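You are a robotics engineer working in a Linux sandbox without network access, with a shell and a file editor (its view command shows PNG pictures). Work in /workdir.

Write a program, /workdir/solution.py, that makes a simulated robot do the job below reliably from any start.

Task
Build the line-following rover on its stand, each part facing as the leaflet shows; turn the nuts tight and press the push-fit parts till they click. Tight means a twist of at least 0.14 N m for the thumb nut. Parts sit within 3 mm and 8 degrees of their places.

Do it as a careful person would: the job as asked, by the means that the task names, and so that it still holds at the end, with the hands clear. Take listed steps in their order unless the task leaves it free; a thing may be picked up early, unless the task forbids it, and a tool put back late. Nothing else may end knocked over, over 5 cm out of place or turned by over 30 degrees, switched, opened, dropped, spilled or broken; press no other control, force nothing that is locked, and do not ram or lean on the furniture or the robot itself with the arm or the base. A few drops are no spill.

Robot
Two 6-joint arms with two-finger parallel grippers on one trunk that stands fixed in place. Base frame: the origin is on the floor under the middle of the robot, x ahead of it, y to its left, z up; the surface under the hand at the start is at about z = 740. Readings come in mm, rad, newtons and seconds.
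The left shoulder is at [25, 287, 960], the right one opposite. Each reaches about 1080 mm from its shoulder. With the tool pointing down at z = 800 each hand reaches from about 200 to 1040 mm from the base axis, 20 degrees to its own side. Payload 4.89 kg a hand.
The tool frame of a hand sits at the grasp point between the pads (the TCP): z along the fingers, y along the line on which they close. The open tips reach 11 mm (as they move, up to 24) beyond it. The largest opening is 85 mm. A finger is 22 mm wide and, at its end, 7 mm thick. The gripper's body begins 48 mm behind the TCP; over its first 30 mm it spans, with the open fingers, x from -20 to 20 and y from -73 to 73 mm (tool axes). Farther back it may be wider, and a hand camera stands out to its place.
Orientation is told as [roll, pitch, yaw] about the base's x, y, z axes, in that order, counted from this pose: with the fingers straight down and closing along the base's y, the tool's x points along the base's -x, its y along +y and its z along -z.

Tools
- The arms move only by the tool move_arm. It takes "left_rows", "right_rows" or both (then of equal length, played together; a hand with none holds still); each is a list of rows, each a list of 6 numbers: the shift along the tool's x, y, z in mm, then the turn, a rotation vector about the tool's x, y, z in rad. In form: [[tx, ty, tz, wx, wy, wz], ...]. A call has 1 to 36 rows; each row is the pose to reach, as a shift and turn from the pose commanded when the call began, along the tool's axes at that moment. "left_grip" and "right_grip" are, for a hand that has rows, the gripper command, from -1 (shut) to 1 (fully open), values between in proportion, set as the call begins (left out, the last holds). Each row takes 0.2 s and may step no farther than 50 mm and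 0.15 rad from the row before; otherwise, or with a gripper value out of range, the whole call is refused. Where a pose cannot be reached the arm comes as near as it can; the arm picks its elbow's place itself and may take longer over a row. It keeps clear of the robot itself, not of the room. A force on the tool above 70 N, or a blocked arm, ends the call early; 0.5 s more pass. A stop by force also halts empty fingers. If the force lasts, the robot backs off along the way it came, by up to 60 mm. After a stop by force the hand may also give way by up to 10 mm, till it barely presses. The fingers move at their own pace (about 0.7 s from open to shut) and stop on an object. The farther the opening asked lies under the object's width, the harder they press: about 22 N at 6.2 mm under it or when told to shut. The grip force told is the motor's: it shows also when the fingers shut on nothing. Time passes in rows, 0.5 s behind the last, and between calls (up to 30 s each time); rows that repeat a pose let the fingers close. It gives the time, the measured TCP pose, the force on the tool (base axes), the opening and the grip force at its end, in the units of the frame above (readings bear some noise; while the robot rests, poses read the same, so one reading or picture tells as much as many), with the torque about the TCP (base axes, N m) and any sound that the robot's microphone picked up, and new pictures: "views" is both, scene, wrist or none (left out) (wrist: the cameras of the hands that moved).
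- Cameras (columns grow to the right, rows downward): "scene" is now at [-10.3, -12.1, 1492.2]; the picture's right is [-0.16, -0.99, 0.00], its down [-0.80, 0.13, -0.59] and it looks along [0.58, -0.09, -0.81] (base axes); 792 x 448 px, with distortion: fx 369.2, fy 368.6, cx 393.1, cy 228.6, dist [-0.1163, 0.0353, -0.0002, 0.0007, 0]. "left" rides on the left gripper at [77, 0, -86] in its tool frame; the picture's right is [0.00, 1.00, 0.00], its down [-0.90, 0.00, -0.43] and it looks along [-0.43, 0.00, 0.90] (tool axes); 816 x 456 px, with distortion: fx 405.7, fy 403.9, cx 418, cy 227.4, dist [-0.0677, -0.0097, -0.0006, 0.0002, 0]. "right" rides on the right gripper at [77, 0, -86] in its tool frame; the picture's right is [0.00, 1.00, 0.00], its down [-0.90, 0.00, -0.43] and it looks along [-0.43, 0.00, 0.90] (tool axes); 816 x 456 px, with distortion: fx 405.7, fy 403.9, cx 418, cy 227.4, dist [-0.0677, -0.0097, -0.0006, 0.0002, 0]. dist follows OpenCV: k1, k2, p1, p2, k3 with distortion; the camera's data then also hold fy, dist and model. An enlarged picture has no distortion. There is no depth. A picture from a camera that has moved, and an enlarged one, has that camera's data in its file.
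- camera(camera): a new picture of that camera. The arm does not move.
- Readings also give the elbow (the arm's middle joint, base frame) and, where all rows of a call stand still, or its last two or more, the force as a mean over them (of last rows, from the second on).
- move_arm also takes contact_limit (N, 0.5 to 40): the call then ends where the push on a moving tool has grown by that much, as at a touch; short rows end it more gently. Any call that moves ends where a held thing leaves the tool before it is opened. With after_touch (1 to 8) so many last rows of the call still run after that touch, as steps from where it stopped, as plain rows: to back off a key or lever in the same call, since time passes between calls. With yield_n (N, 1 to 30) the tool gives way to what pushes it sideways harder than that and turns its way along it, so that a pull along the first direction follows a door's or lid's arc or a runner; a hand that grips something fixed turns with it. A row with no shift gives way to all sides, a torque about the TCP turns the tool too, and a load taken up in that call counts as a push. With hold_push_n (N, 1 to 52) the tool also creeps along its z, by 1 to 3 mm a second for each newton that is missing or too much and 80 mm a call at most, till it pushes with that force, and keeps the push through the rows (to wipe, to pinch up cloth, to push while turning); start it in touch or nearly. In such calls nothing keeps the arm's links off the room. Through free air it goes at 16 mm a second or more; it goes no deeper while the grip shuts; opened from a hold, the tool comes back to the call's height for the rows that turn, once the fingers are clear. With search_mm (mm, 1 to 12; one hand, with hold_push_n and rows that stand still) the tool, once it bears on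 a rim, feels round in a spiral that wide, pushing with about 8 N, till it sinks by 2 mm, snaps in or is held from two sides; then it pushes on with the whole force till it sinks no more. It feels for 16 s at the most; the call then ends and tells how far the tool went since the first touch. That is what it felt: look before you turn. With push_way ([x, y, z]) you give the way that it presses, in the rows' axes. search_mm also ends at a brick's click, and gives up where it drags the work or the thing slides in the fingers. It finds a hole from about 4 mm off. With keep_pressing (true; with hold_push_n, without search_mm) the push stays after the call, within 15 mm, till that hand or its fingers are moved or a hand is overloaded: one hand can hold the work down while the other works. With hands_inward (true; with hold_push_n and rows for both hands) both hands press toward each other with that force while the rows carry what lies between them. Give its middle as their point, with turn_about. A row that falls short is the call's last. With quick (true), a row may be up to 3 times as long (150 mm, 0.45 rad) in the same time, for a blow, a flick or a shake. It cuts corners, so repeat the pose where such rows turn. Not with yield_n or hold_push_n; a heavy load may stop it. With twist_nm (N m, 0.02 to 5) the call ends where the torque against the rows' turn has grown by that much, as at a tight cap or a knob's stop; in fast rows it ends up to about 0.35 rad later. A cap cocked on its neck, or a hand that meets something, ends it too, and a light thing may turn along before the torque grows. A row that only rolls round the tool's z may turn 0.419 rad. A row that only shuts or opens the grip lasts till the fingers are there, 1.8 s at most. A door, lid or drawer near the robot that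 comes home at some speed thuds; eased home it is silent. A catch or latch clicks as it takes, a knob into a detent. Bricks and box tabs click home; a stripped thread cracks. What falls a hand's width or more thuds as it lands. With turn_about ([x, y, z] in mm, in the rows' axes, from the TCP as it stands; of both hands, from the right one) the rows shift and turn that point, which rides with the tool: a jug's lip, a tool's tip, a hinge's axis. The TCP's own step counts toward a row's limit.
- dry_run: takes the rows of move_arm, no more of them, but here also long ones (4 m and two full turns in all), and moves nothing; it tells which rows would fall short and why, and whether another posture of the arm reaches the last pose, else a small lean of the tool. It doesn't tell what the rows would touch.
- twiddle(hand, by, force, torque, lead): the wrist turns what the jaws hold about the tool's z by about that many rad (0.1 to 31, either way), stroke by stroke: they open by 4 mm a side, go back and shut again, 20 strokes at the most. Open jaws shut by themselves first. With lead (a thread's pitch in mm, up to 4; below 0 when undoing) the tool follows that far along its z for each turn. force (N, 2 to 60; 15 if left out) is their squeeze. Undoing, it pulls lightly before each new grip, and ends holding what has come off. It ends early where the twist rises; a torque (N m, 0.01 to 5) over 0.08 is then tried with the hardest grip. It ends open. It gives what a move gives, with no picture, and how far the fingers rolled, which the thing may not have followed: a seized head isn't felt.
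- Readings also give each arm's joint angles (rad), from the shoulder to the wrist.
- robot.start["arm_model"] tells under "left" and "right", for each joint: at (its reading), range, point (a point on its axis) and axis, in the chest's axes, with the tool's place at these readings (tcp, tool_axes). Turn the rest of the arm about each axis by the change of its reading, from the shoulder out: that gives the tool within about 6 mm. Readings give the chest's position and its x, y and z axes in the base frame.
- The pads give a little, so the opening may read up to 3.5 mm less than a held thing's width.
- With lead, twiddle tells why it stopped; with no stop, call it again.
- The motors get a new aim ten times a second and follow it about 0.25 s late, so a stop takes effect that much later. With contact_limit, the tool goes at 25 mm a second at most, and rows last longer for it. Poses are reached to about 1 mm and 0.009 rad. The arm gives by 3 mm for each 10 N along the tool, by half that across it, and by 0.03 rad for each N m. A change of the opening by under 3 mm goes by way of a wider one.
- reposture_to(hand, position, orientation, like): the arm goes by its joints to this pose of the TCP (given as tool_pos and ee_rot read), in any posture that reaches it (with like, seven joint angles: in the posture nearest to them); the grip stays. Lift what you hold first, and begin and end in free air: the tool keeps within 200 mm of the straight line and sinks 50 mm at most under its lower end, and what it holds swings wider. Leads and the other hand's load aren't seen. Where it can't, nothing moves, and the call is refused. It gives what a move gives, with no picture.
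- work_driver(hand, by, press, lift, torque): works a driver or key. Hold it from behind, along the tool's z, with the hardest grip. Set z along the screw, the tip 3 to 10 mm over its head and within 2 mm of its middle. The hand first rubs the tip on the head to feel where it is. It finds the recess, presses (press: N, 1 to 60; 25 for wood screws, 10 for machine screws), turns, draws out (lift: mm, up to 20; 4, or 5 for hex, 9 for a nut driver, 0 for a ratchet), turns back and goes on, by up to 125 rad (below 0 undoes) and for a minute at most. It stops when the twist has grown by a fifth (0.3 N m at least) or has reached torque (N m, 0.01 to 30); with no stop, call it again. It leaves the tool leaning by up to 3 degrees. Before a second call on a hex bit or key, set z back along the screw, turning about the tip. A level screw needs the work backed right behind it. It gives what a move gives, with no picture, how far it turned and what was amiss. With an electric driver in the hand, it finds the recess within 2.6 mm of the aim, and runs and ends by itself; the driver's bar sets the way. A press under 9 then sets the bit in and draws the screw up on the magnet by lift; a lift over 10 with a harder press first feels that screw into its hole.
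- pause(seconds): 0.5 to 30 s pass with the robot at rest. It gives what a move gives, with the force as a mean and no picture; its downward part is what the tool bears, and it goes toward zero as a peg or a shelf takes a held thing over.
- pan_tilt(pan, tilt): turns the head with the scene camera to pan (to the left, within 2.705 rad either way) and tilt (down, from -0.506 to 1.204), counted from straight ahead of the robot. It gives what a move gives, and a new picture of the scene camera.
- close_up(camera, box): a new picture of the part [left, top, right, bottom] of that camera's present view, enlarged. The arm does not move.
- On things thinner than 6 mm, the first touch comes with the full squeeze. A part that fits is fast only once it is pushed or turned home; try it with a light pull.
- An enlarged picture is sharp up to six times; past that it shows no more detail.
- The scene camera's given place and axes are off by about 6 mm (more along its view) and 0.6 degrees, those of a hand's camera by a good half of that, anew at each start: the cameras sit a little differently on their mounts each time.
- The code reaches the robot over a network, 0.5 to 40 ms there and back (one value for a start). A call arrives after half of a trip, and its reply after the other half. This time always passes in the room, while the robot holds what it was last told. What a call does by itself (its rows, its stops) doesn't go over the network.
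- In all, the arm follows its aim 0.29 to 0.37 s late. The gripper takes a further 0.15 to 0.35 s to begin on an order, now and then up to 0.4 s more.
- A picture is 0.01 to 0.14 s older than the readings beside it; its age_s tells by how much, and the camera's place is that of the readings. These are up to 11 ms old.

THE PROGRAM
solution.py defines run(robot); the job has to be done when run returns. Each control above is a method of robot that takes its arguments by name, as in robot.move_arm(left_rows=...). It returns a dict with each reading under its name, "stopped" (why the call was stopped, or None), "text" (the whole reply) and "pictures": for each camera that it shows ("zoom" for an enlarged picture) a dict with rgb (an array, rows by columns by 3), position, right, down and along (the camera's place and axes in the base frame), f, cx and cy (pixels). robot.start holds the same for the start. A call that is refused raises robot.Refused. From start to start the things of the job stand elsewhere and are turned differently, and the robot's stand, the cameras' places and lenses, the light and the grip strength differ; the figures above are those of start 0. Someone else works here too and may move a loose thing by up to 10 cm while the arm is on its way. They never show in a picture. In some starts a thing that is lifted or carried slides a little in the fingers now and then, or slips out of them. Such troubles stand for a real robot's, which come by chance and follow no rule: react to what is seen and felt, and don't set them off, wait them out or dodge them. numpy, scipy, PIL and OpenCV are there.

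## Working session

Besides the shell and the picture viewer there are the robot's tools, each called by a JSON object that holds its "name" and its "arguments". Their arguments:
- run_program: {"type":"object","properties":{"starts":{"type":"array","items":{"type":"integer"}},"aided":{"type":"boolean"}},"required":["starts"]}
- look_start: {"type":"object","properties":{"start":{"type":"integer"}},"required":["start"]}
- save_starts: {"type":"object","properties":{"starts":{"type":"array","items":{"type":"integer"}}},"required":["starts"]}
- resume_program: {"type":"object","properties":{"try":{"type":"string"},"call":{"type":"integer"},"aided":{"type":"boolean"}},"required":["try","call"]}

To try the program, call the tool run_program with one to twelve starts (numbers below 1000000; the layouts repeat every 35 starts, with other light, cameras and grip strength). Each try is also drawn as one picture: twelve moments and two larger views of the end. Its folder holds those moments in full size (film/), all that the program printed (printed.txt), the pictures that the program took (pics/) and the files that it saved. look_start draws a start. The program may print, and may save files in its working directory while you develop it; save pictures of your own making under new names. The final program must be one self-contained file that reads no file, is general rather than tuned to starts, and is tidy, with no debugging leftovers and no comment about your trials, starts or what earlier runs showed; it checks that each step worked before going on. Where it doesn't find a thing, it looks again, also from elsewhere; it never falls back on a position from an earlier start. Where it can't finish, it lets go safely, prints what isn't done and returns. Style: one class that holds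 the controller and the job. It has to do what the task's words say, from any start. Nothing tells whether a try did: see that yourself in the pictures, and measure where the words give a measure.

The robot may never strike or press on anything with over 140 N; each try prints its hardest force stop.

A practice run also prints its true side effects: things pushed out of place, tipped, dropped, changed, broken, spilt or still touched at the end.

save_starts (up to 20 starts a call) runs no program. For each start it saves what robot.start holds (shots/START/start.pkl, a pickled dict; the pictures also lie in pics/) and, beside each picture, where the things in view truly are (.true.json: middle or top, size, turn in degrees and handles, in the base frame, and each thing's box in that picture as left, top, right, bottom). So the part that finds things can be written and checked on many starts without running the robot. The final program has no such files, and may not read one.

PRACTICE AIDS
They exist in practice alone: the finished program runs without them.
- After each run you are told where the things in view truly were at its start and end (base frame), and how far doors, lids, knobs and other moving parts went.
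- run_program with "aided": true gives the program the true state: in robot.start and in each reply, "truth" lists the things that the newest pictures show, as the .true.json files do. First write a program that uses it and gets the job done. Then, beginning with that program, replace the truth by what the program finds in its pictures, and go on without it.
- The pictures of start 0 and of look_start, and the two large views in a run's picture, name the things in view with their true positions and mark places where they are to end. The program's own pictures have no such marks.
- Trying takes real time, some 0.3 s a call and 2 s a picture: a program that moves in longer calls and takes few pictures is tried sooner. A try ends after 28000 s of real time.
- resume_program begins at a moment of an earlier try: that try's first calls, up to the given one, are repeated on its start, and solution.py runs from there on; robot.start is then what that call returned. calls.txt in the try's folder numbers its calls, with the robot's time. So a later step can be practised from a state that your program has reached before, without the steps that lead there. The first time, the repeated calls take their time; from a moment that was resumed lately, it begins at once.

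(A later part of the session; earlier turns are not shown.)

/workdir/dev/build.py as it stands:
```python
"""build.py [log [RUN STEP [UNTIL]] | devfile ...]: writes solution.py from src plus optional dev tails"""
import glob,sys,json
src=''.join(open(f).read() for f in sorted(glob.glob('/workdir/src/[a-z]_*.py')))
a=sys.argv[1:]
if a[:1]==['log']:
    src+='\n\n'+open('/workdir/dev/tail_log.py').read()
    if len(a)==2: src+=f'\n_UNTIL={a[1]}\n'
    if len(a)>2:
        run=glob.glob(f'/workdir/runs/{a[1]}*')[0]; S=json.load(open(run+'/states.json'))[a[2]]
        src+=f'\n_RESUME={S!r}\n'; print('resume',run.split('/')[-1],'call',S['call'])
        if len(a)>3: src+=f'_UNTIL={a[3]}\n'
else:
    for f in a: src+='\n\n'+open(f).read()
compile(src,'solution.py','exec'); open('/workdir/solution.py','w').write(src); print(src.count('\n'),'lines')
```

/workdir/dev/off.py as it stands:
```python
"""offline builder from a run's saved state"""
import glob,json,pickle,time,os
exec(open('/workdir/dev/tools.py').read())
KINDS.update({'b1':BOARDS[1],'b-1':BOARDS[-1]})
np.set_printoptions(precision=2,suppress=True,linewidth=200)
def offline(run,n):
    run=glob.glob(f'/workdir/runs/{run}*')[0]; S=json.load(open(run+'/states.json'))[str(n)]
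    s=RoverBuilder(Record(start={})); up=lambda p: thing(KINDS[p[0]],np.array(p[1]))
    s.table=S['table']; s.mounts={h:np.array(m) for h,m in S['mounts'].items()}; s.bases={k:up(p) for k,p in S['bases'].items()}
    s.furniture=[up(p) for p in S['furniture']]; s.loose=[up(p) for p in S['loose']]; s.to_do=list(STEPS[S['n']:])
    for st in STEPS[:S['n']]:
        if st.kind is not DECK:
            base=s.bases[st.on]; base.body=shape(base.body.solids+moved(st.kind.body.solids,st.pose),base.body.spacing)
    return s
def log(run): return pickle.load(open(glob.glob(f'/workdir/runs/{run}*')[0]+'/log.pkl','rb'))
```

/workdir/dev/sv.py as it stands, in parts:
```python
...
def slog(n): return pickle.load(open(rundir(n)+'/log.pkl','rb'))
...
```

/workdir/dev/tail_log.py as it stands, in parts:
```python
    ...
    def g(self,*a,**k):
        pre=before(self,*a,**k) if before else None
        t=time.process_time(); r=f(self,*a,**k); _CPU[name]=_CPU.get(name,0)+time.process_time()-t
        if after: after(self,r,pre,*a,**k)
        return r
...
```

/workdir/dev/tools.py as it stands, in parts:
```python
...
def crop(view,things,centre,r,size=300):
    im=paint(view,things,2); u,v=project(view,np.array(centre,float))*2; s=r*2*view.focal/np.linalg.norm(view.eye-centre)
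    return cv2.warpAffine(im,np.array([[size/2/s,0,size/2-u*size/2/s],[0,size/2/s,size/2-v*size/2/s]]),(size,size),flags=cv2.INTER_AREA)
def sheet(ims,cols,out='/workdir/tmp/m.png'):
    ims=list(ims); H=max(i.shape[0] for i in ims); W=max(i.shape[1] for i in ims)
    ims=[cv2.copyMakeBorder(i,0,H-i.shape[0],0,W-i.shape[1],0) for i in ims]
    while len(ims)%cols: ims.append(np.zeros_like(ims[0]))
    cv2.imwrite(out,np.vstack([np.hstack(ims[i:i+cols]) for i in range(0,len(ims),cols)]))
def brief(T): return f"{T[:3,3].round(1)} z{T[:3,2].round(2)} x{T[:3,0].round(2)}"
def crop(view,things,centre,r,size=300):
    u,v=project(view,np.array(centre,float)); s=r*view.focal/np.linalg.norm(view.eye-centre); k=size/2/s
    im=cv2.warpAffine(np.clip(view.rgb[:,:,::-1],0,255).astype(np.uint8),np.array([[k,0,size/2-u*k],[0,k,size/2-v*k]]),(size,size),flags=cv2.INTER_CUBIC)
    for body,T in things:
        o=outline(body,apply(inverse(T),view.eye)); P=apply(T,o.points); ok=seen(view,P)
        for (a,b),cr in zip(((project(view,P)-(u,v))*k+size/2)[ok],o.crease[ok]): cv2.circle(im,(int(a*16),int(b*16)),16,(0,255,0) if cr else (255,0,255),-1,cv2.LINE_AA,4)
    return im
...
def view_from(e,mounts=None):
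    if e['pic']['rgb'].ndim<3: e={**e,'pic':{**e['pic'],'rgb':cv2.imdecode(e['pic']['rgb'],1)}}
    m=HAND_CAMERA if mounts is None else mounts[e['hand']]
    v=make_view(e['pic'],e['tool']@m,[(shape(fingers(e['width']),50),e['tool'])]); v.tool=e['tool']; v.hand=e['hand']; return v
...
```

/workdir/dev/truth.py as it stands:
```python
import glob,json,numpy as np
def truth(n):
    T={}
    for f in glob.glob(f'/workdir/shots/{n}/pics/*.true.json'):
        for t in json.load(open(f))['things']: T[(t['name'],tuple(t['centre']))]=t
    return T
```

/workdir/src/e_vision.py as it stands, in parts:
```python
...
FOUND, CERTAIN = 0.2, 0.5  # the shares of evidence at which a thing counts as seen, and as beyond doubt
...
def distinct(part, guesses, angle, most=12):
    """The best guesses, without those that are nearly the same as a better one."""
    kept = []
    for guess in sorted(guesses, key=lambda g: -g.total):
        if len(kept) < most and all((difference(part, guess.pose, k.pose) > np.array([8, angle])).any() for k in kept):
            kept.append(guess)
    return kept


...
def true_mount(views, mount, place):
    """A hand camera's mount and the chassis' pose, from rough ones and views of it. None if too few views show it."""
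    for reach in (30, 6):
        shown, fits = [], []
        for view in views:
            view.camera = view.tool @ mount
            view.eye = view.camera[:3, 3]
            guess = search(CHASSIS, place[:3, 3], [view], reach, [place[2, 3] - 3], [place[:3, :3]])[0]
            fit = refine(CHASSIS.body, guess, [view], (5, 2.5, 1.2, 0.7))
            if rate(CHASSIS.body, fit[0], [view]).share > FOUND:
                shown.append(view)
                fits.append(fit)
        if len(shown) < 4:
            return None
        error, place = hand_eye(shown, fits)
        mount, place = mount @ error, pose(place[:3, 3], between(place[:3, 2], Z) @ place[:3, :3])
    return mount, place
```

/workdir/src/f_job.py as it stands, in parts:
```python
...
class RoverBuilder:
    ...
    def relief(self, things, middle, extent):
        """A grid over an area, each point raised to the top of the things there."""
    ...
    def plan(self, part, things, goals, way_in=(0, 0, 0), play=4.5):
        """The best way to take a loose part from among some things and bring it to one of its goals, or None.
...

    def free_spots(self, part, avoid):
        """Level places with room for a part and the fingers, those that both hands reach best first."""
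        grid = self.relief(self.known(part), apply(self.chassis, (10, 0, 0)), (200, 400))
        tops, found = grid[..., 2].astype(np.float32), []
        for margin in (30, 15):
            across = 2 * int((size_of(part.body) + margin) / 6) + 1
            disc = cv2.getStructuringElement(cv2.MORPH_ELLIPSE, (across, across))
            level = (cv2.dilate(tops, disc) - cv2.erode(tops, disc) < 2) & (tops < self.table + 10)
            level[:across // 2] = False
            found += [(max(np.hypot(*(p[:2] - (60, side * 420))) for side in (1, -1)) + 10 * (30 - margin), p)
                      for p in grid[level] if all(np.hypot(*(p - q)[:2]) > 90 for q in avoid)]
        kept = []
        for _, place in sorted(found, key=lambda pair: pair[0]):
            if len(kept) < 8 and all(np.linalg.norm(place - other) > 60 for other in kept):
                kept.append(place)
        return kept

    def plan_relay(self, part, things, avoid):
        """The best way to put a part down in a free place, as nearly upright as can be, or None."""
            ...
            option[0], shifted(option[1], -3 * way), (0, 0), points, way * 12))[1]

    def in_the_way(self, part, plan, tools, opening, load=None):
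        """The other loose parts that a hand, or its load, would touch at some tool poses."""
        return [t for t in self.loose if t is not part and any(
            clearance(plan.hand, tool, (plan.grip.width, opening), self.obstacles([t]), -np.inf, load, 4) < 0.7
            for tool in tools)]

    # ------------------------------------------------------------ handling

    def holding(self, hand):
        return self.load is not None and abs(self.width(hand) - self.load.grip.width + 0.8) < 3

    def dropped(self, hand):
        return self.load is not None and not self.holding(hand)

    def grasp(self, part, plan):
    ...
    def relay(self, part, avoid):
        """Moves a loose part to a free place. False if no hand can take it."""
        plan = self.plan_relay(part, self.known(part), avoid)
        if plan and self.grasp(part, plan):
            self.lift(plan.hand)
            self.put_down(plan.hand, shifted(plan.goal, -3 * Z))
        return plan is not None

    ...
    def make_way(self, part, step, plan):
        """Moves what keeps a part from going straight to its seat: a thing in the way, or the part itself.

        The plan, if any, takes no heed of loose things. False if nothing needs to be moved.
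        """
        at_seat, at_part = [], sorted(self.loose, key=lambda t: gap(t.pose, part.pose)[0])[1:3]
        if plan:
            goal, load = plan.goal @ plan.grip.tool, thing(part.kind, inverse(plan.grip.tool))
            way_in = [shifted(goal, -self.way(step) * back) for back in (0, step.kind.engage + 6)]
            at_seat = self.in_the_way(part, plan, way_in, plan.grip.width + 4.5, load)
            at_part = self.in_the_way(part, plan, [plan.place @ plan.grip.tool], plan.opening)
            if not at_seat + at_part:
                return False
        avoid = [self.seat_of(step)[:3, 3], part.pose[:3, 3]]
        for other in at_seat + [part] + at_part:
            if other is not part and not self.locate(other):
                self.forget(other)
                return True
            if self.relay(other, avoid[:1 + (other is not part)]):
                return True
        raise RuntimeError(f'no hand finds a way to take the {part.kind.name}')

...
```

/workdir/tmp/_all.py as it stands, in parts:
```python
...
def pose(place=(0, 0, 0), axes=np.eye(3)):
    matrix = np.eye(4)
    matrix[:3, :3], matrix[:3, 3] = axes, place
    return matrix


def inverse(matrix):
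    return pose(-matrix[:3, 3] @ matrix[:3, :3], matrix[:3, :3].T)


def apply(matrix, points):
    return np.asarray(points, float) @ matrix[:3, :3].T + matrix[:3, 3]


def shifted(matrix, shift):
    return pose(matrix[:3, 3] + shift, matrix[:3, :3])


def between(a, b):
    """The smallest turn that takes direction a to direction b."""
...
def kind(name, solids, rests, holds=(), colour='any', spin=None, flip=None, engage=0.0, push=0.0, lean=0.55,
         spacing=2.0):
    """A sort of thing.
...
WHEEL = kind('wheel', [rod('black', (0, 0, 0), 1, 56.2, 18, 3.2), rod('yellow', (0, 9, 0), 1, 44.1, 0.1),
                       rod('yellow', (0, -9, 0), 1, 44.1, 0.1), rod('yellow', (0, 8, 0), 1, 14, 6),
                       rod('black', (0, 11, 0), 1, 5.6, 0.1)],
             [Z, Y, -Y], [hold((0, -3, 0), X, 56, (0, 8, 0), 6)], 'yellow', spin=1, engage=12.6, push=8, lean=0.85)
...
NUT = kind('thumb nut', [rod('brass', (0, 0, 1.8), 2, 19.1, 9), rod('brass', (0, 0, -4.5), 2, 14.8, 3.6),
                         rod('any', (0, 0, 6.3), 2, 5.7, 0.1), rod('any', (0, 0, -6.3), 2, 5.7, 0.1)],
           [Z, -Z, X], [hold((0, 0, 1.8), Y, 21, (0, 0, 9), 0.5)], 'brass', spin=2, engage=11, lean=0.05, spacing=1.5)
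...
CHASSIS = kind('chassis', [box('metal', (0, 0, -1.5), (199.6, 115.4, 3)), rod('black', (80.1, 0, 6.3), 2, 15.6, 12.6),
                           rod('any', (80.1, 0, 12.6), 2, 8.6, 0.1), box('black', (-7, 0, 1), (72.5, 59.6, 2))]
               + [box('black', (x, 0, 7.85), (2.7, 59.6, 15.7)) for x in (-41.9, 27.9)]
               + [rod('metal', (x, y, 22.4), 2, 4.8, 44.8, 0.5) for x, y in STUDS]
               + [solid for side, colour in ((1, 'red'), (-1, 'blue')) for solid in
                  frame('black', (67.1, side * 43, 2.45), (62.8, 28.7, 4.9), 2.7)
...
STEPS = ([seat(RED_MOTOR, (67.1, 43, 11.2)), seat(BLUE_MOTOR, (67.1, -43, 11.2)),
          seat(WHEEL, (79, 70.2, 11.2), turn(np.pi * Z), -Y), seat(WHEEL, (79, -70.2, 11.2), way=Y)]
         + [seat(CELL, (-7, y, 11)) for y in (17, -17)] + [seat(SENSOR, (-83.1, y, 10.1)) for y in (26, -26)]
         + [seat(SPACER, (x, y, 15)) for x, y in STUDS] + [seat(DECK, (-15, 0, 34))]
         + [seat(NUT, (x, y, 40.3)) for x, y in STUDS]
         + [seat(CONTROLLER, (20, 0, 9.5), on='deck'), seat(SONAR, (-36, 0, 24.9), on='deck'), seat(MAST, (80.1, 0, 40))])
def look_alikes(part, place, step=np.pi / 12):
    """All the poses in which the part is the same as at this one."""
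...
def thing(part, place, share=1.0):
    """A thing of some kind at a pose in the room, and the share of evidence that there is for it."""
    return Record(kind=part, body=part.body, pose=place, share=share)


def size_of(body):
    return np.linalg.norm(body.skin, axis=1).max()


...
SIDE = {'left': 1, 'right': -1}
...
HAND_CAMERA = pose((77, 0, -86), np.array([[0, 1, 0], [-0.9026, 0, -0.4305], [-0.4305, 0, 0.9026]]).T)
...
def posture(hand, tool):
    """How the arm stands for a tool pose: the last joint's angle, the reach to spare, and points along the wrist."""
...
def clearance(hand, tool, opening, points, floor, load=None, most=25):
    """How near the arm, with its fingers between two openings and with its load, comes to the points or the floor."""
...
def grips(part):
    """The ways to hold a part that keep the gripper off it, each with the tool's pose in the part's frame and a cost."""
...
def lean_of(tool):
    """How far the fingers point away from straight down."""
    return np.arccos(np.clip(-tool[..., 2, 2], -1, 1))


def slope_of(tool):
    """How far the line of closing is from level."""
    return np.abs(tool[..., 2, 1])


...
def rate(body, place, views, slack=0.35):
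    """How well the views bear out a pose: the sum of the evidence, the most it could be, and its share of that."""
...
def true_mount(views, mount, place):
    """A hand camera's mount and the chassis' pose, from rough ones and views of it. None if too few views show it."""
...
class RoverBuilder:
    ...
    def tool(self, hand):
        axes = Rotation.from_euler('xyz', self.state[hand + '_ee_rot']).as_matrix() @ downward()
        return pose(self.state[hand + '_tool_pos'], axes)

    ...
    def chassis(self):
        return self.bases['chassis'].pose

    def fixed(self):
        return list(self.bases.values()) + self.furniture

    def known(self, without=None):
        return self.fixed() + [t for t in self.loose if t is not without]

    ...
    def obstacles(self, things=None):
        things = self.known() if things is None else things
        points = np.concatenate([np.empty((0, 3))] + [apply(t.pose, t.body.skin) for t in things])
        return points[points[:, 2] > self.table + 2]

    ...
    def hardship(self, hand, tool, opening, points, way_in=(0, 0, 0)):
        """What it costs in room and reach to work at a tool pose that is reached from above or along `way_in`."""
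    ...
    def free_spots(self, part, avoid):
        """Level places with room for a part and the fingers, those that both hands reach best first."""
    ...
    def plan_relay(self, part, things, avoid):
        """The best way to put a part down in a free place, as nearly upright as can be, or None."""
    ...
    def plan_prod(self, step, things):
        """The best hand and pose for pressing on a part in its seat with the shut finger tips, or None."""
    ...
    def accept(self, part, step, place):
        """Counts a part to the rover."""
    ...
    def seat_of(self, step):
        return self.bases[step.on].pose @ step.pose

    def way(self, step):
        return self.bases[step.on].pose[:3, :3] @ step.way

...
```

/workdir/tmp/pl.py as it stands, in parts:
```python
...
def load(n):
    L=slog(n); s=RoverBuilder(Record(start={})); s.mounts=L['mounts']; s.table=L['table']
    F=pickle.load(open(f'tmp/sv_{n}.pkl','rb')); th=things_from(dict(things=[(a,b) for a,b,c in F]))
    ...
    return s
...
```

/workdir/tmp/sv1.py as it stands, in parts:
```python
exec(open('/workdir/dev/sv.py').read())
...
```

```bash
cd /workdir && cat tmp/o1.txt tmp/o2.txt; cat > tmp/c17.py <<'E'
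exec(open('/workdir/dev/sv.py').read())
L=slog(17); ch=shifted(L['things'][0][1],(5,-5,0))
V=[view_from(e) for e in L['log'] if e['hand']=='right' and e['radius']==200][:7]
m,p=true_mount(V,HAND_CAMERA,ch); ims=[]
for v in V[:3]:
    v.camera=v.tool@m; v.eye=v.camera[:3,3]; ims.append(crop(v,[(CHASSIS.body,p)],p[:3,3],125,560)); print(rate(CHASSIS.body,p,[v]),v.focal)
sheet(ims,3)
E
python tmp/c17.py | grep -v '^ *\['
```

```text
0 61s red:>>r blu:r whe:l whe:r cel:l cel:l lin:r lin:l spa:l spa:l spa:l spa:l dec:l thu:r thu:r thu:r thu:r con:r son:r mas:r
1 58s red:l blu:r whe:l whe:r cel:l cel:l lin:r lin:l spa:l spa:l spa:l spa:l dec:l thu:r thu:r thu:r thu:r con:r son:r mas:l
2 90s red:l blu:l whe:l whe:B(noprod) cel:l cel:l lin:l lin:>>r spa:l spa:l spa:l spa:l dec:l thu:r thu:>>>> thu:r thu:r con:r son:r mas:l
3 77s red:l blu:l whe:l whe:l cel:l cel:l lin:r lin:l spa:l spa:l spa:l spa:l dec:l thu:l thu:l thu:l thu:>>l con:r son:r mas:l
4 114s red:l blu:l whe:l whe:r cel:l cel:l lin:>>r lin:r spa:l spa:l spa:l spa:l dec:l thu:>l thu:r thu:r thu:r con:r son:l mas:r
5 70s red:l blu:r whe:l whe:r cel:l cel:l lin:l lin:r spa:l spa:l spa:l spa:l dec:l thu:r thu:r thu:r thu:r con:r son:r mas:r
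10 96s red:l blu:r whe:l whe:r cel:l cel:l lin:l lin:r spa:l spa:l spa:l spa:l dec:l thu:r thu:>l thu:>>l thu:r con:l son:r mas:r
11 60s red:l blu:r whe:l whe:r cel:l cel:l lin:l lin:r spa:l spa:l spa:l spa:l dec:l thu:l thu:r thu:r thu:r con:r son:r mas:r
12 56s red:l blu:r whe:l whe:r(noprod) cel:l cel:l lin:l lin:r spa:l spa:l spa:l spa:l dec:l thu:l thu:r thu:r thu:r con:r son:l mas:l
13 168s red:r blu:r whe:l whe:r cel:l cel:>r lin:>>l lin:r spa:>l spa:l spa:l spa:l dec:l thu:r thu:>>>> thu:r thu:r con:r son:r mas:r
14 77s red:l blu:r whe:l whe:r cel:l cel:l lin:l lin:r spa:l spa:l spa:l spa:l dec:l thu:r thu:r thu:r thu:r con:r son:r mas:r
namespace(pose=array([[  1.  ,   0.  ,  -0.  , 784.96],
namespace(pose=array([[  1.  ,   0.  ,  -0.  , 784.96],
namespace(pose=array([[  1.  ,   0.  ,  -0.  , 784.96],
```

View /workdir/tmp/m.png

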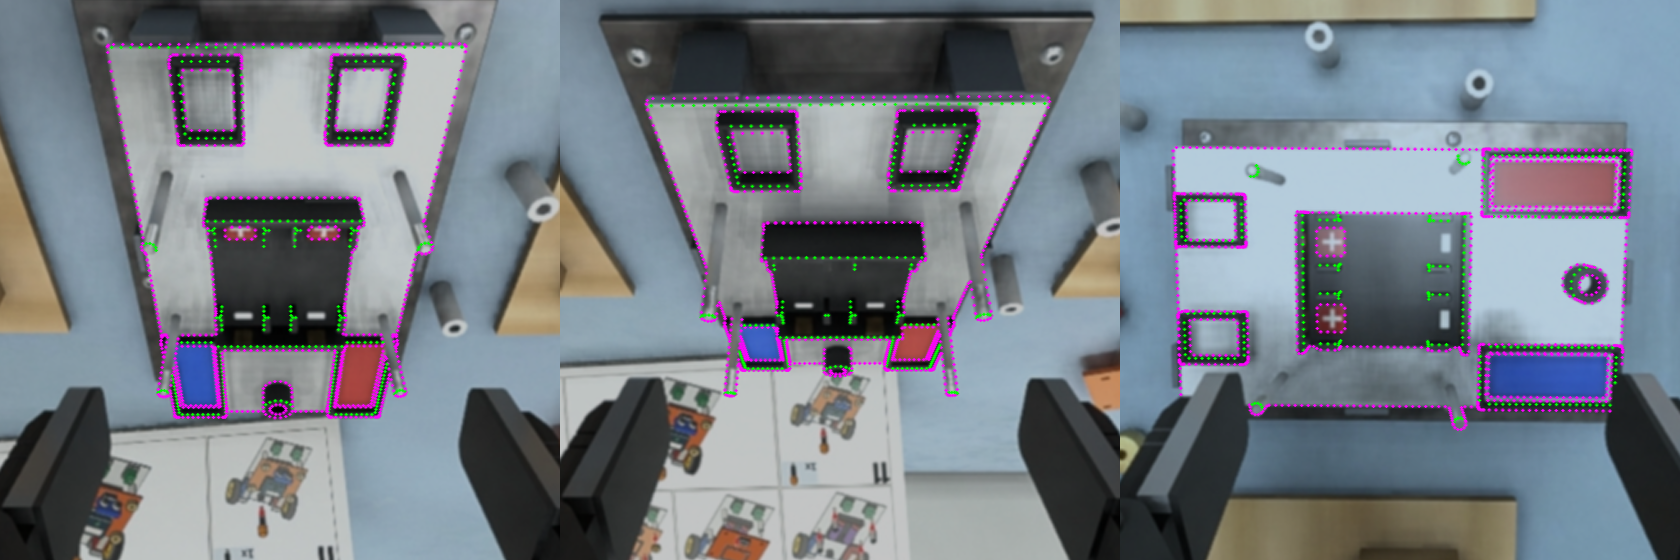

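```bash
cd /workdir && sleep 120; tail -n 4 tmp/o1.txt tmp/o2.txt; cat > tmp/pl2.py <<'E'
exec(open('/workdir/tmp/pl.py').read().split("if __name__")[0])
for n in (2,13):
    s=load(n)
    for k,step in enumerate(STEPS):
        c=sorted((t for t in s.loose if t.kind is step.kind),key=lambda t:np.linalg.norm((t.pose-s.seat_of(step))[:3,3]))
        part=c[0]
        if k==14:
            for it in range(3):
                print(n,brief(part.pose),part.share)
                r=s.plan_relay(part,s.known(part),[s.seat_of(step)[:3,3]]); print('   take',brief(r.place@r.grip.tool),'put',brief(r.goal@r.grip.tool),r.hand)
                part.pose=shifted(r.goal,-3*Z)
            break
        s.accept(part,step,s.seat_of(step)); s.to_do.pop(0)
print(len(grips(NUT)),[(g.tool[:3,2].round(2),g.cost) for g in grips(NUT)][:40])
E
python tmp/pl2.py
```

```text
==> tmp/o1.txt <==
4 114s red:l blu:l whe:l whe:r cel:l cel:l lin:>>r lin:r spa:l spa:l spa:l spa:l dec:l thu:>l thu:r thu:r thu:r con:r son:l mas:r
5 70s red:l blu:r whe:l whe:r cel:l cel:l lin:l lin:r spa:l spa:l spa:l spa:l dec:l thu:r thu:r thu:r thu:r con:r son:r mas:r
6 96s red:l blu:r whe:l whe:r cel:r cel:l lin:l lin:r spa:l spa:r spa:l spa:>l dec:l thu:r thu:r thu:r thu:r con:r son:r mas:r
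7 75s red:l blu:r whe:l whe:r(noprod) cel:l cel:l lin:>l lin:r spa:l spa:l spa:l spa:l dec:l thu:r thu:r thu:r thu:r con:r son:r mas:r

==> tmp/o2.txt <==
12 56s red:l blu:r whe:l whe:r(noprod) cel:l cel:l lin:l lin:r spa:l spa:l spa:l spa:l dec:l thu:l thu:r thu:r thu:r con:r son:l mas:l
13 168s red:r blu:r whe:l whe:r cel:l cel:>r lin:>>l lin:r spa:>l spa:l spa:l spa:l dec:l thu:r thu:>>>> thu:r thu:r con:r son:r mas:r
14 77s red:l blu:r whe:l whe:r cel:l cel:l lin:l lin:r spa:l spa:l spa:l spa:l dec:l thu:r thu:r thu:r thu:r con:r son:r mas:r
15 129s red:r blu:>r whe:l whe:r cel:r cel:l lin:l lin:r spa:NONE [835.2  74.8 741.6] z[-0.97 -0.18 -0.13] x[-0.11 -0.14  0.98] spa:l spa:l spa:l dec:>l thu:r thu:r thu:r thu:r con:r son:r mas:r
2 [ 682.5 -169.8  749.9] z[ 0.15 -0.42 -0.9 ] x[-0.99  0.02 -0.17] 1.0
   take [ 685.3 -177.7  770.6] z[-0.11  0.3  -0.95] x[-0.31  0.89  0.32] put [431.    4.9 769.1] z[-0.    0.71 -0.71] x[ 0.   -0.71 -0.71] right
2 [431.   19.8 749.4] z[-0.  1.  0.] x[ 0.  0. -1.] 1.0
   take [431.    9.8 769.9] z[ 0.    0.5  -0.87] x[-0.    0.87  0.5 ] put [441.   19.8 772.9] z[-0.5   0.   -0.87] x[-0.87  0.    0.5 ] left
2 [431.   19.8 749.4] z[-1.  0.  0.] x[0. 0. 1.] 1.0
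   take [441.   19.8 769.9] z[-0.5   0.   -0.87] x[-0.87  0.    0.5 ] put [441.   19.8 772.9] z[-0.5   0.   -0.87] x[-0.87  0.    0.5 ] left
13 [ 864.8 -185.9  751.1] z[ 0.38 -0.15 -0.91] x[-0.92 -0.04 -0.38] 1.0
   take [ 871.2 -193.2  771.3] z[-0.24  0.29 -0.92] x[-0.78  0.51  0.37] put [566.3  -2.  769. ] z[ 0.71 -0.   -0.71] x[-0.71 -0.   -0.71] right
13 [581.2  -2.  749.3] z[ 1. -0.  0.] x[ 0. -0. -1.] 1.0
   take [571.2  -2.  769.7] z[ 0.5  -0.   -0.87] x[-0.87  0.   -0.5 ] put [571.2  -2.  772.7] z[ 0.5  -0.   -0.87] x[-0.87  0.   -0.5 ] right
13 [581.2  -2.  749.3] z[ 1. -0.  0.] x[ 0. -0. -1.] 1.0
   take [571.2  -2.  769.7] z[ 0.5  -0.   -0.87] x[-0.87  0.   -0.5 ] put [571.2  -2.  772.7] z[ 0.5  -0.   -0.87] x[-0.87  0.   -0.5 ] right
68 [(array([0., 0., 1.]), 0.0), (array([0., 0., 1.]), np.float64(0.475)), (array([0., 0., 1.]), np.float64(1.45)), (array([0.26, 0.  , 0.97]), 0.0), (array([0.26, 0.  , 0.97]), np.float64(0.5516668908495966)), (array([0.5 , 0.  , 0.87]), 0.0), (array([0.5 , 0.  , 0.87]), np.float64(0.776442841485013)), (array([0.71, 0.  , 0.71]), np.float64(0.1590097423302681)), (array([0.71, 0.  , 0.71]), np.float64(1.1340097423302682)), (array([0.87, 0.  , 0.5 ]), np.float64(0.6249999999999996)), (array([ 0.87,  0.  , -0.5 ]), np.float64(0.6250000000000004)), (array([ 0.71,  0.  , -0.71]), np.float64(0.1590097423302681)), (array([ 0.71,  0.  , -0.71]), np.float64(1.1340097423302682)), (array([ 0.5 ,  0.  , -0.87]), 0.0), (array([ 0.5 ,  0.  , -0.87]), np.float64(0.776442841485013)), (array([ 0.26,  0.  , -0.97]), 0.0), (array([ 0.26,  0.  , -0.97]), np.float64(0.5516668908495966)), (array([ 0.,  0., -1.]), 0.0), (array([ 0.,  0., -1.]), np.float64(0.475)), (array([ 0.,  0., -1.]), np.float64(1.45)), (array([-0.26,  0.  , -0.97]), 0.0), (array([-0.26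,  0.  , -0.97]), np.float64(0.5516668908495966)), (array([-0.5 ,  0.  , -0.87]), 0.0), (array([-0.5 ,  0.  , -0.87]), np.float64(0.7764428414850132)), (array([-0.71,  0.  , -0.71]), np.float64(0.1590097423302672)), (array([-0.71,  0.  , -0.71]), np.float64(1.1340097423302673)), (array([-0.87,  0.  , -0.5 ]), np.float64(0.6249999999999993)), (array([-0.87,  0.  ,  0.5 ]), np.float64(0.6249999999999996)), (array([-0.71,  0.  ,  0.71]), np.float64(0.15900974233026854)), (array([-0.71,  0.  ,  0.71]), np.float64(1.1340097423302686)), (array([-0.5 ,  0.  ,  0.87]), 0.0), (array([-0.5 ,  0.  ,  0.87]), np.float64(0.7764428414850136)), (array([-0.26,  0.  ,  0.97]), 0.0), (array([-0.26,  0.  ,  0.97]), np.float64(0.5516668908495966)), (array([0., 0., 1.]), 0.0), (array([0., 0., 1.]), np.float64(0.475)), (array([0., 0., 1.]), np.float64(1.45)), (array([-0.26,  0.  ,  0.97]), 0.0), (array([-0.26,  0.  ,  0.97]), np.float64(0.5516668908495966)), (array([-0.5 ,  0.  ,  0.87]), 0.0)]
```

```bash
cd /workdir && cat > tmp/pl2.py <<'E'
exec(open('/workdir/tmp/pl.py').read().split("if __name__")[0])
s=load(2); s.loose=[]
part=thing(NUT,pose([431,19.8,749.4],between(Z,Y))); s.loose=[part]; P=s.obstacles(s.known(part))
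print(s.table,s.free_spots(part,[]))
for g in grips(NUT):
    if abs(g.tool[2,2]+.71)<.01:
        for pl in look_alikes(NUT,part.pose):
            t=pl@g.tool
            if lean_of(t)<1.1 and slope_of(t)<.1: print(brief(t),g.cost,[(h,round(s.hardship(h,t,(21,34),P),1),round(posture(h,t).spare),round(posture(h,t).roll,1),round(clearance(h,t,(21,34),P,s.table),1)) for h in SIDE])
E
python tmp/pl2.py; tail -n 3 tmp/o1.txt tmp/o2.txt
```

```text
739.9337763547674 [array([431.04,  19.79, 739.93]), array([461.04, -58.21, 747.5 ]), array([431.04,  85.79, 739.93]), array([521.04, -58.21, 747.43]), array([ 461.04, -118.21,  747.53]), array([431.04, 151.79, 739.93]), array([ 521.04, -118.21,  747.46]), array([ 581.04, -124.21,  747.39])]
[431.   38.3 766.1] z[ 0.   -0.71 -0.71] x[-0.   -0.71  0.71] 0.1590097423302681 [('left', inf, 63, np.float64(-1.8), np.float64(-4.1)), ('right', inf, 91, np.float64(-0.6), np.float64(-4.1))]
[431.   39.4 767.2] z[ 0.   -0.71 -0.71] x[-0.   -0.71  0.71] 1.1340097423302682 [('left', inf, 62, np.float64(-1.8), np.float64(-3.1)), ('right', inf, 90, np.float64(-0.6), np.float64(-3.1))]
[431.   38.3 766.1] z[ 0.   -0.71 -0.71] x[ 0.    0.71 -0.71] 0.1590097423302672 [('left', inf, 63, np.float64(1.3), np.float64(-4.1)), ('right', inf, 91, np.float64(2.6), np.float64(-4.1))]
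[431.   39.4 767.2] z[ 0.   -0.71 -0.71] x[ 0.    0.71 -0.71] 1.1340097423302673 [('left', inf, 62, np.float64(1.3), np.float64(-3.1)), ('right', inf, 90, np.float64(2.6), np.float64(-3.1))]
[431.   38.3 766.1] z[ 0.   -0.71 -0.71] x[-0.   -0.71  0.71] 0.1590097423302681 [('left', inf, 63, np.float64(-1.8), np.float64(-4.1)), ('right', inf, 91, np.float64(-0.6), np.float64(-4.1))]
[431.   39.4 767.2] z[ 0.   -0.71 -0.71] x[-0.   -0.71  0.71] 1.1340097423302682 [('left', inf, 62, np.float64(-1.8), np.float64(-3.1)), ('right', inf, 90, np.float64(-0.6), np.float64(-3.1))]
[431.   38.3 766.1] z[ 0.   -0.71 -0.71] x[ 0.    0.71 -0.71] 0.1590097423302672 [('left', inf, 63, np.float64(1.3), np.float64(-4.1)), ('right', inf, 91, np.float64(2.6), np.float64(-4.1))]
[431.   39.4 767.2] z[ 0.   -0.71 -0.71] x[ 0.    0.71 -0.71] 1.1340097423302673 [('left', inf, 62, np.float64(1.3), np.float64(-3.1)), ('right', inf, 90, np.float64(2.6), np.float64(-3.1))]
==> tmp/o1.txt <==
6 96s red:l blu:r whe:l whe:r cel:r cel:l lin:l lin:r spa:l spa:r spa:l spa:>l dec:l thu:r thu:r thu:r thu:r con:r son:r mas:r
7 75s red:l blu:r whe:l whe:r(noprod) cel:l cel:l lin:>l lin:r spa:l spa:l spa:l spa:l dec:l thu:r thu:r thu:r thu:r con:r son:r mas:r
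8 60s red:l blu:r whe:l whe:r cel:l cel:l lin:r lin:l spa:l spa:r spa:l spa:l dec:l thu:r thu:r thu:r thu:r con:r son:r mas:r

==> tmp/o2.txt <==
13 168s red:r blu:r whe:l whe:r cel:l cel:>r lin:>>l lin:r spa:>l spa:l spa:l spa:l dec:l thu:r thu:>>>> thu:r thu:r con:r son:r mas:r
14 77s red:l blu:r whe:l whe:r cel:l cel:l lin:l lin:r spa:l spa:l spa:l spa:l dec:l thu:r thu:r thu:r thu:r con:r son:r mas:r
15 129s red:r blu:>r whe:l whe:r cel:r cel:l lin:l lin:r spa:NONE [835.2  74.8 741.6] z[-0.97 -0.18 -0.13] x[-0.11 -0.14  0.98] spa:l spa:l spa:l dec:>l thu:r thu:r thu:r thu:r con:r son:r mas:r
```

```bash
cd /workdir && cat > tmp/pl2.py <<'E'
exec(open('/workdir/tmp/pl.py').read().split("if __name__")[0])
for n in (7,12):
    s=load(n); step=STEPS[3]; print(s.chassis[:3,3])
    for k in range(3):
        st=STEPS[k]; part=min((t for t in s.loose if t.kind is st.kind),key=lambda t:np.linalg.norm((t.pose-s.seat_of(st))[:3,3])); s.accept(part,st,None)
    s.loose=[t for t in s.loose if t.kind is not WHEEL]
    hand,tool=s.plan_prod(step,s.fixed()); print(hand,brief(tool))
    for t in s.known():
        c=[clearance(hand,shifted(tool,-b*s.way(step)),(0,0),s.obstacles([t]),0) for b in (3,15)]
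        if min(c)<15: print(t.kind.name,brief(t.pose),np.round(c,1))
E
python tmp/pl2.py; tail -n 3 tmp/o1.txt tmp/o2.txt
```

```text
[685.11 -10.11 771.97]
right [ 764.1 -107.1  803. ] z[ 0.    0.3  -0.96] x[-0.   -0.96 -0.3 ]
chassis [685.1 -10.1 772. ] z[ 0. -0.  1.] x[ 1. -0. -0.] [10.4 22.4]
mast [765.6 -99.5 780.9] z[-0.  0.  1.] x[ 1.  -0.1  0. ] [-3.7 -1. ]
[634.95  90.2  771.82]
right [713.7  -6.9 802.9] z[ 0.    0.3  -0.96] x[-0.   -0.96 -0.3 ]
chassis [634.9  90.2 771.8] z[0. 0. 1.] x[ 1. -0.  0.] [10.4 22.4]
mast [747.9 -33.4 779.8] z[-0.02 -0.01  1.  ] x[1.   0.08 0.02] [-6.2 -6.4]
==> tmp/o1.txt <==
6 96s red:l blu:r whe:l whe:r cel:r cel:l lin:l lin:r spa:l spa:r spa:l spa:>l dec:l thu:r thu:r thu:r thu:r con:r son:r mas:r
7 75s red:l blu:r whe:l whe:r(noprod) cel:l cel:l lin:>l lin:r spa:l spa:l spa:l spa:l dec:l thu:r thu:r thu:r thu:r con:r son:r mas:r
8 60s red:l blu:r whe:l whe:r cel:l cel:l lin:r lin:l spa:l spa:r spa:l spa:l dec:l thu:r thu:r thu:r thu:r con:r son:r mas:r

==> tmp/o2.txt <==
14 77s red:l blu:r whe:l whe:r cel:l cel:l lin:l lin:r spa:l spa:l spa:l spa:l dec:l thu:r thu:r thu:r thu:r con:r son:r mas:r
15 129s red:r blu:>r whe:l whe:r cel:r cel:l lin:l lin:r spa:NONE [835.2  74.8 741.6] z[-0.97 -0.18 -0.13] x[-0.11 -0.14  0.98] spa:l spa:l spa:l dec:>l thu:r thu:r thu:r thu:r con:r son:r mas:r
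16 159s red:l blu:r whe:l whe:r cel:r cel:l lin:r lin:l spa:>B spa:l spa:l spa:r dec:l thu:r thu:r thu:r thu:r con:r son:r mas:r
```

```bash
cd /workdir && pkill -f tmp/pl.py; python - <<'E'
p='src/f_job.py'; s=open(p).read()
def sub(first,nxt,new):
    global s
    a=s.index(first); b=s.index(nxt,a+1); s=s[:a]+new+s[b:]
sub("    def in_the_way(","    # ------------------------------------------------------------ handling",'''    def in_the_way(self, part, hand, tool, way_in, opening, load=None):
        """The other loose parts that a hand, or its load, would touch at a tool pose or before it."""
        return [t for t in self.loose if t is not part and any(
            clearance(hand, p, opening, self.obstacles([t]), -np.inf, load, 4) < 0.7
            for p in (tool, shifted(tool, -way_in)))]

''')
sub("            goal, load = plan.goal","            if not at_seat + at_part",'''            hand, grip, way = plan.hand, plan.grip, self.way(step)
            at_part = self.in_the_way(part, hand, plan.place @ grip.tool, 0 * Z, (grip.width, plan.opening))
            at_seat = self.in_the_way(part, hand, plan.goal @ grip.tool, way * (step.kind.engage + 6),
                                      (grip.width, grip.width + 4.5), thing(part.kind, inverse(grip.tool)))
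            if part.kind is WHEEL and (prod := self.plan_prod(step, self.fixed())):
                at_seat += self.in_the_way(part, *prod, 20 * way, (0, 10))
''')
s=s.replace("""        avoid = [self.seat_of(step)[:3, 3], part.pose[:3, 3]]
""","")
s=s.replace("if self.relay(other, avoid[:1 + (other is not part)]):","if self.relay(other, [self.seat_of(step)[:3, 3], part.pose[:3, 3]]):")
sub("    def free_spots(","        kept = []",'''    def free_spots(self, part, avoid):
        """Level places with room for a part and the fingers; first the roomy ones that both hands reach well."""
        grid = self.relief(self.known(part), apply(self.chassis, (10, 0, 0)), (200, 400))
        tops = grid[..., 2].astype(np.float32)

        def disc(radius):
            return cv2.getStructuringElement(cv2.MORPH_ELLIPSE, (2 * int(radius / 6) + 1,) * 2)

        cramped, found = np.clip(cv2.dilate(tops, disc(95)) - tops - 12, 0, 20), []
        reach = np.hypot(grid[..., 0] - 60, np.abs(grid[..., 1]) + 420)
        for margin in (30, 15):
            room = disc(size_of(part.body) + margin)
            level = (cv2.dilate(tops, room) - cv2.erode(tops, room) < 2) & (tops < self.table + 10)
            level[:len(room) // 2] = False
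            costs = reach + 10 * (30 - margin) + 12 * cramped
            found += [(cost, place) for cost, place in zip(costs[level], grid[level])
                      if all(np.hypot(*(place - other)[:2]) > 90 for other in avoid)]
''')
open(p,'w').write(s)
p='src/e_vision.py'; s=open(p).read()
s=s.replace("if rate(CHASSIS.body, fit[0], [view]).share > FOUND:","if rate(CHASSIS.body, fit[0], [view]).share > FOUND / 2:")
open(p,'w').write(s)
E
sed -i 's/r=s.plan_relay(part,s.known(part),\[s.seat_of(step)\[:3,3\]\])/r=s.plan_relay(part,s.known(part),[s.seat_of(step)[:3,3],part.pose[:3,3]])/; s/tag+=.>.; part.pose/tag+=">"+str((r.goal-s.chassis)[:2,3].round()); part.pose/' tmp/pl.py
export OMP_NUM_THREADS=1 OPENBLAS_NUM_THREADS=1; (python tmp/pl.py 2 0 > tmp/o1.txt 2>&1 &  python tmp/pl.py 13 > tmp/o2.txt 2>&1; wait); cat tmp/o1.txt tmp/o2.txt
```

```text
2 95s red:l blu:l whe:l whe:B(noprod) cel:l cel:l lin:l lin:>[-118. -160.]>[ -40. -214.]r spa:l spa:l spa:l spa:l dec:l thu:r thu:>[-124. -160.]>[ -46. -208.]>[-124. -160.]l thu:r thu:r con:r son:r mas:l
0 72s red:>[-40. 284.]>[ -82. -202.]r blu:r whe:l whe:r cel:l cel:l lin:r lin:l spa:l spa:l spa:l spa:l dec:l thu:r thu:r thu:r thu:r con:r son:r mas:r
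13 155s red:r blu:r whe:l whe:r cel:l cel:>[-112.  176.]l lin:>[-118.  170.]>[-40. 230.]l lin:r spa:>[-118.  170.]l spa:l spa:l spa:l dec:l thu:r thu:>[-124.  164.]>[-106. -160.]r thu:r thu:r con:r son:r mas:r
```

```bash
cd /workdir && python dev/build.py log
```

```text
1941 lines
```

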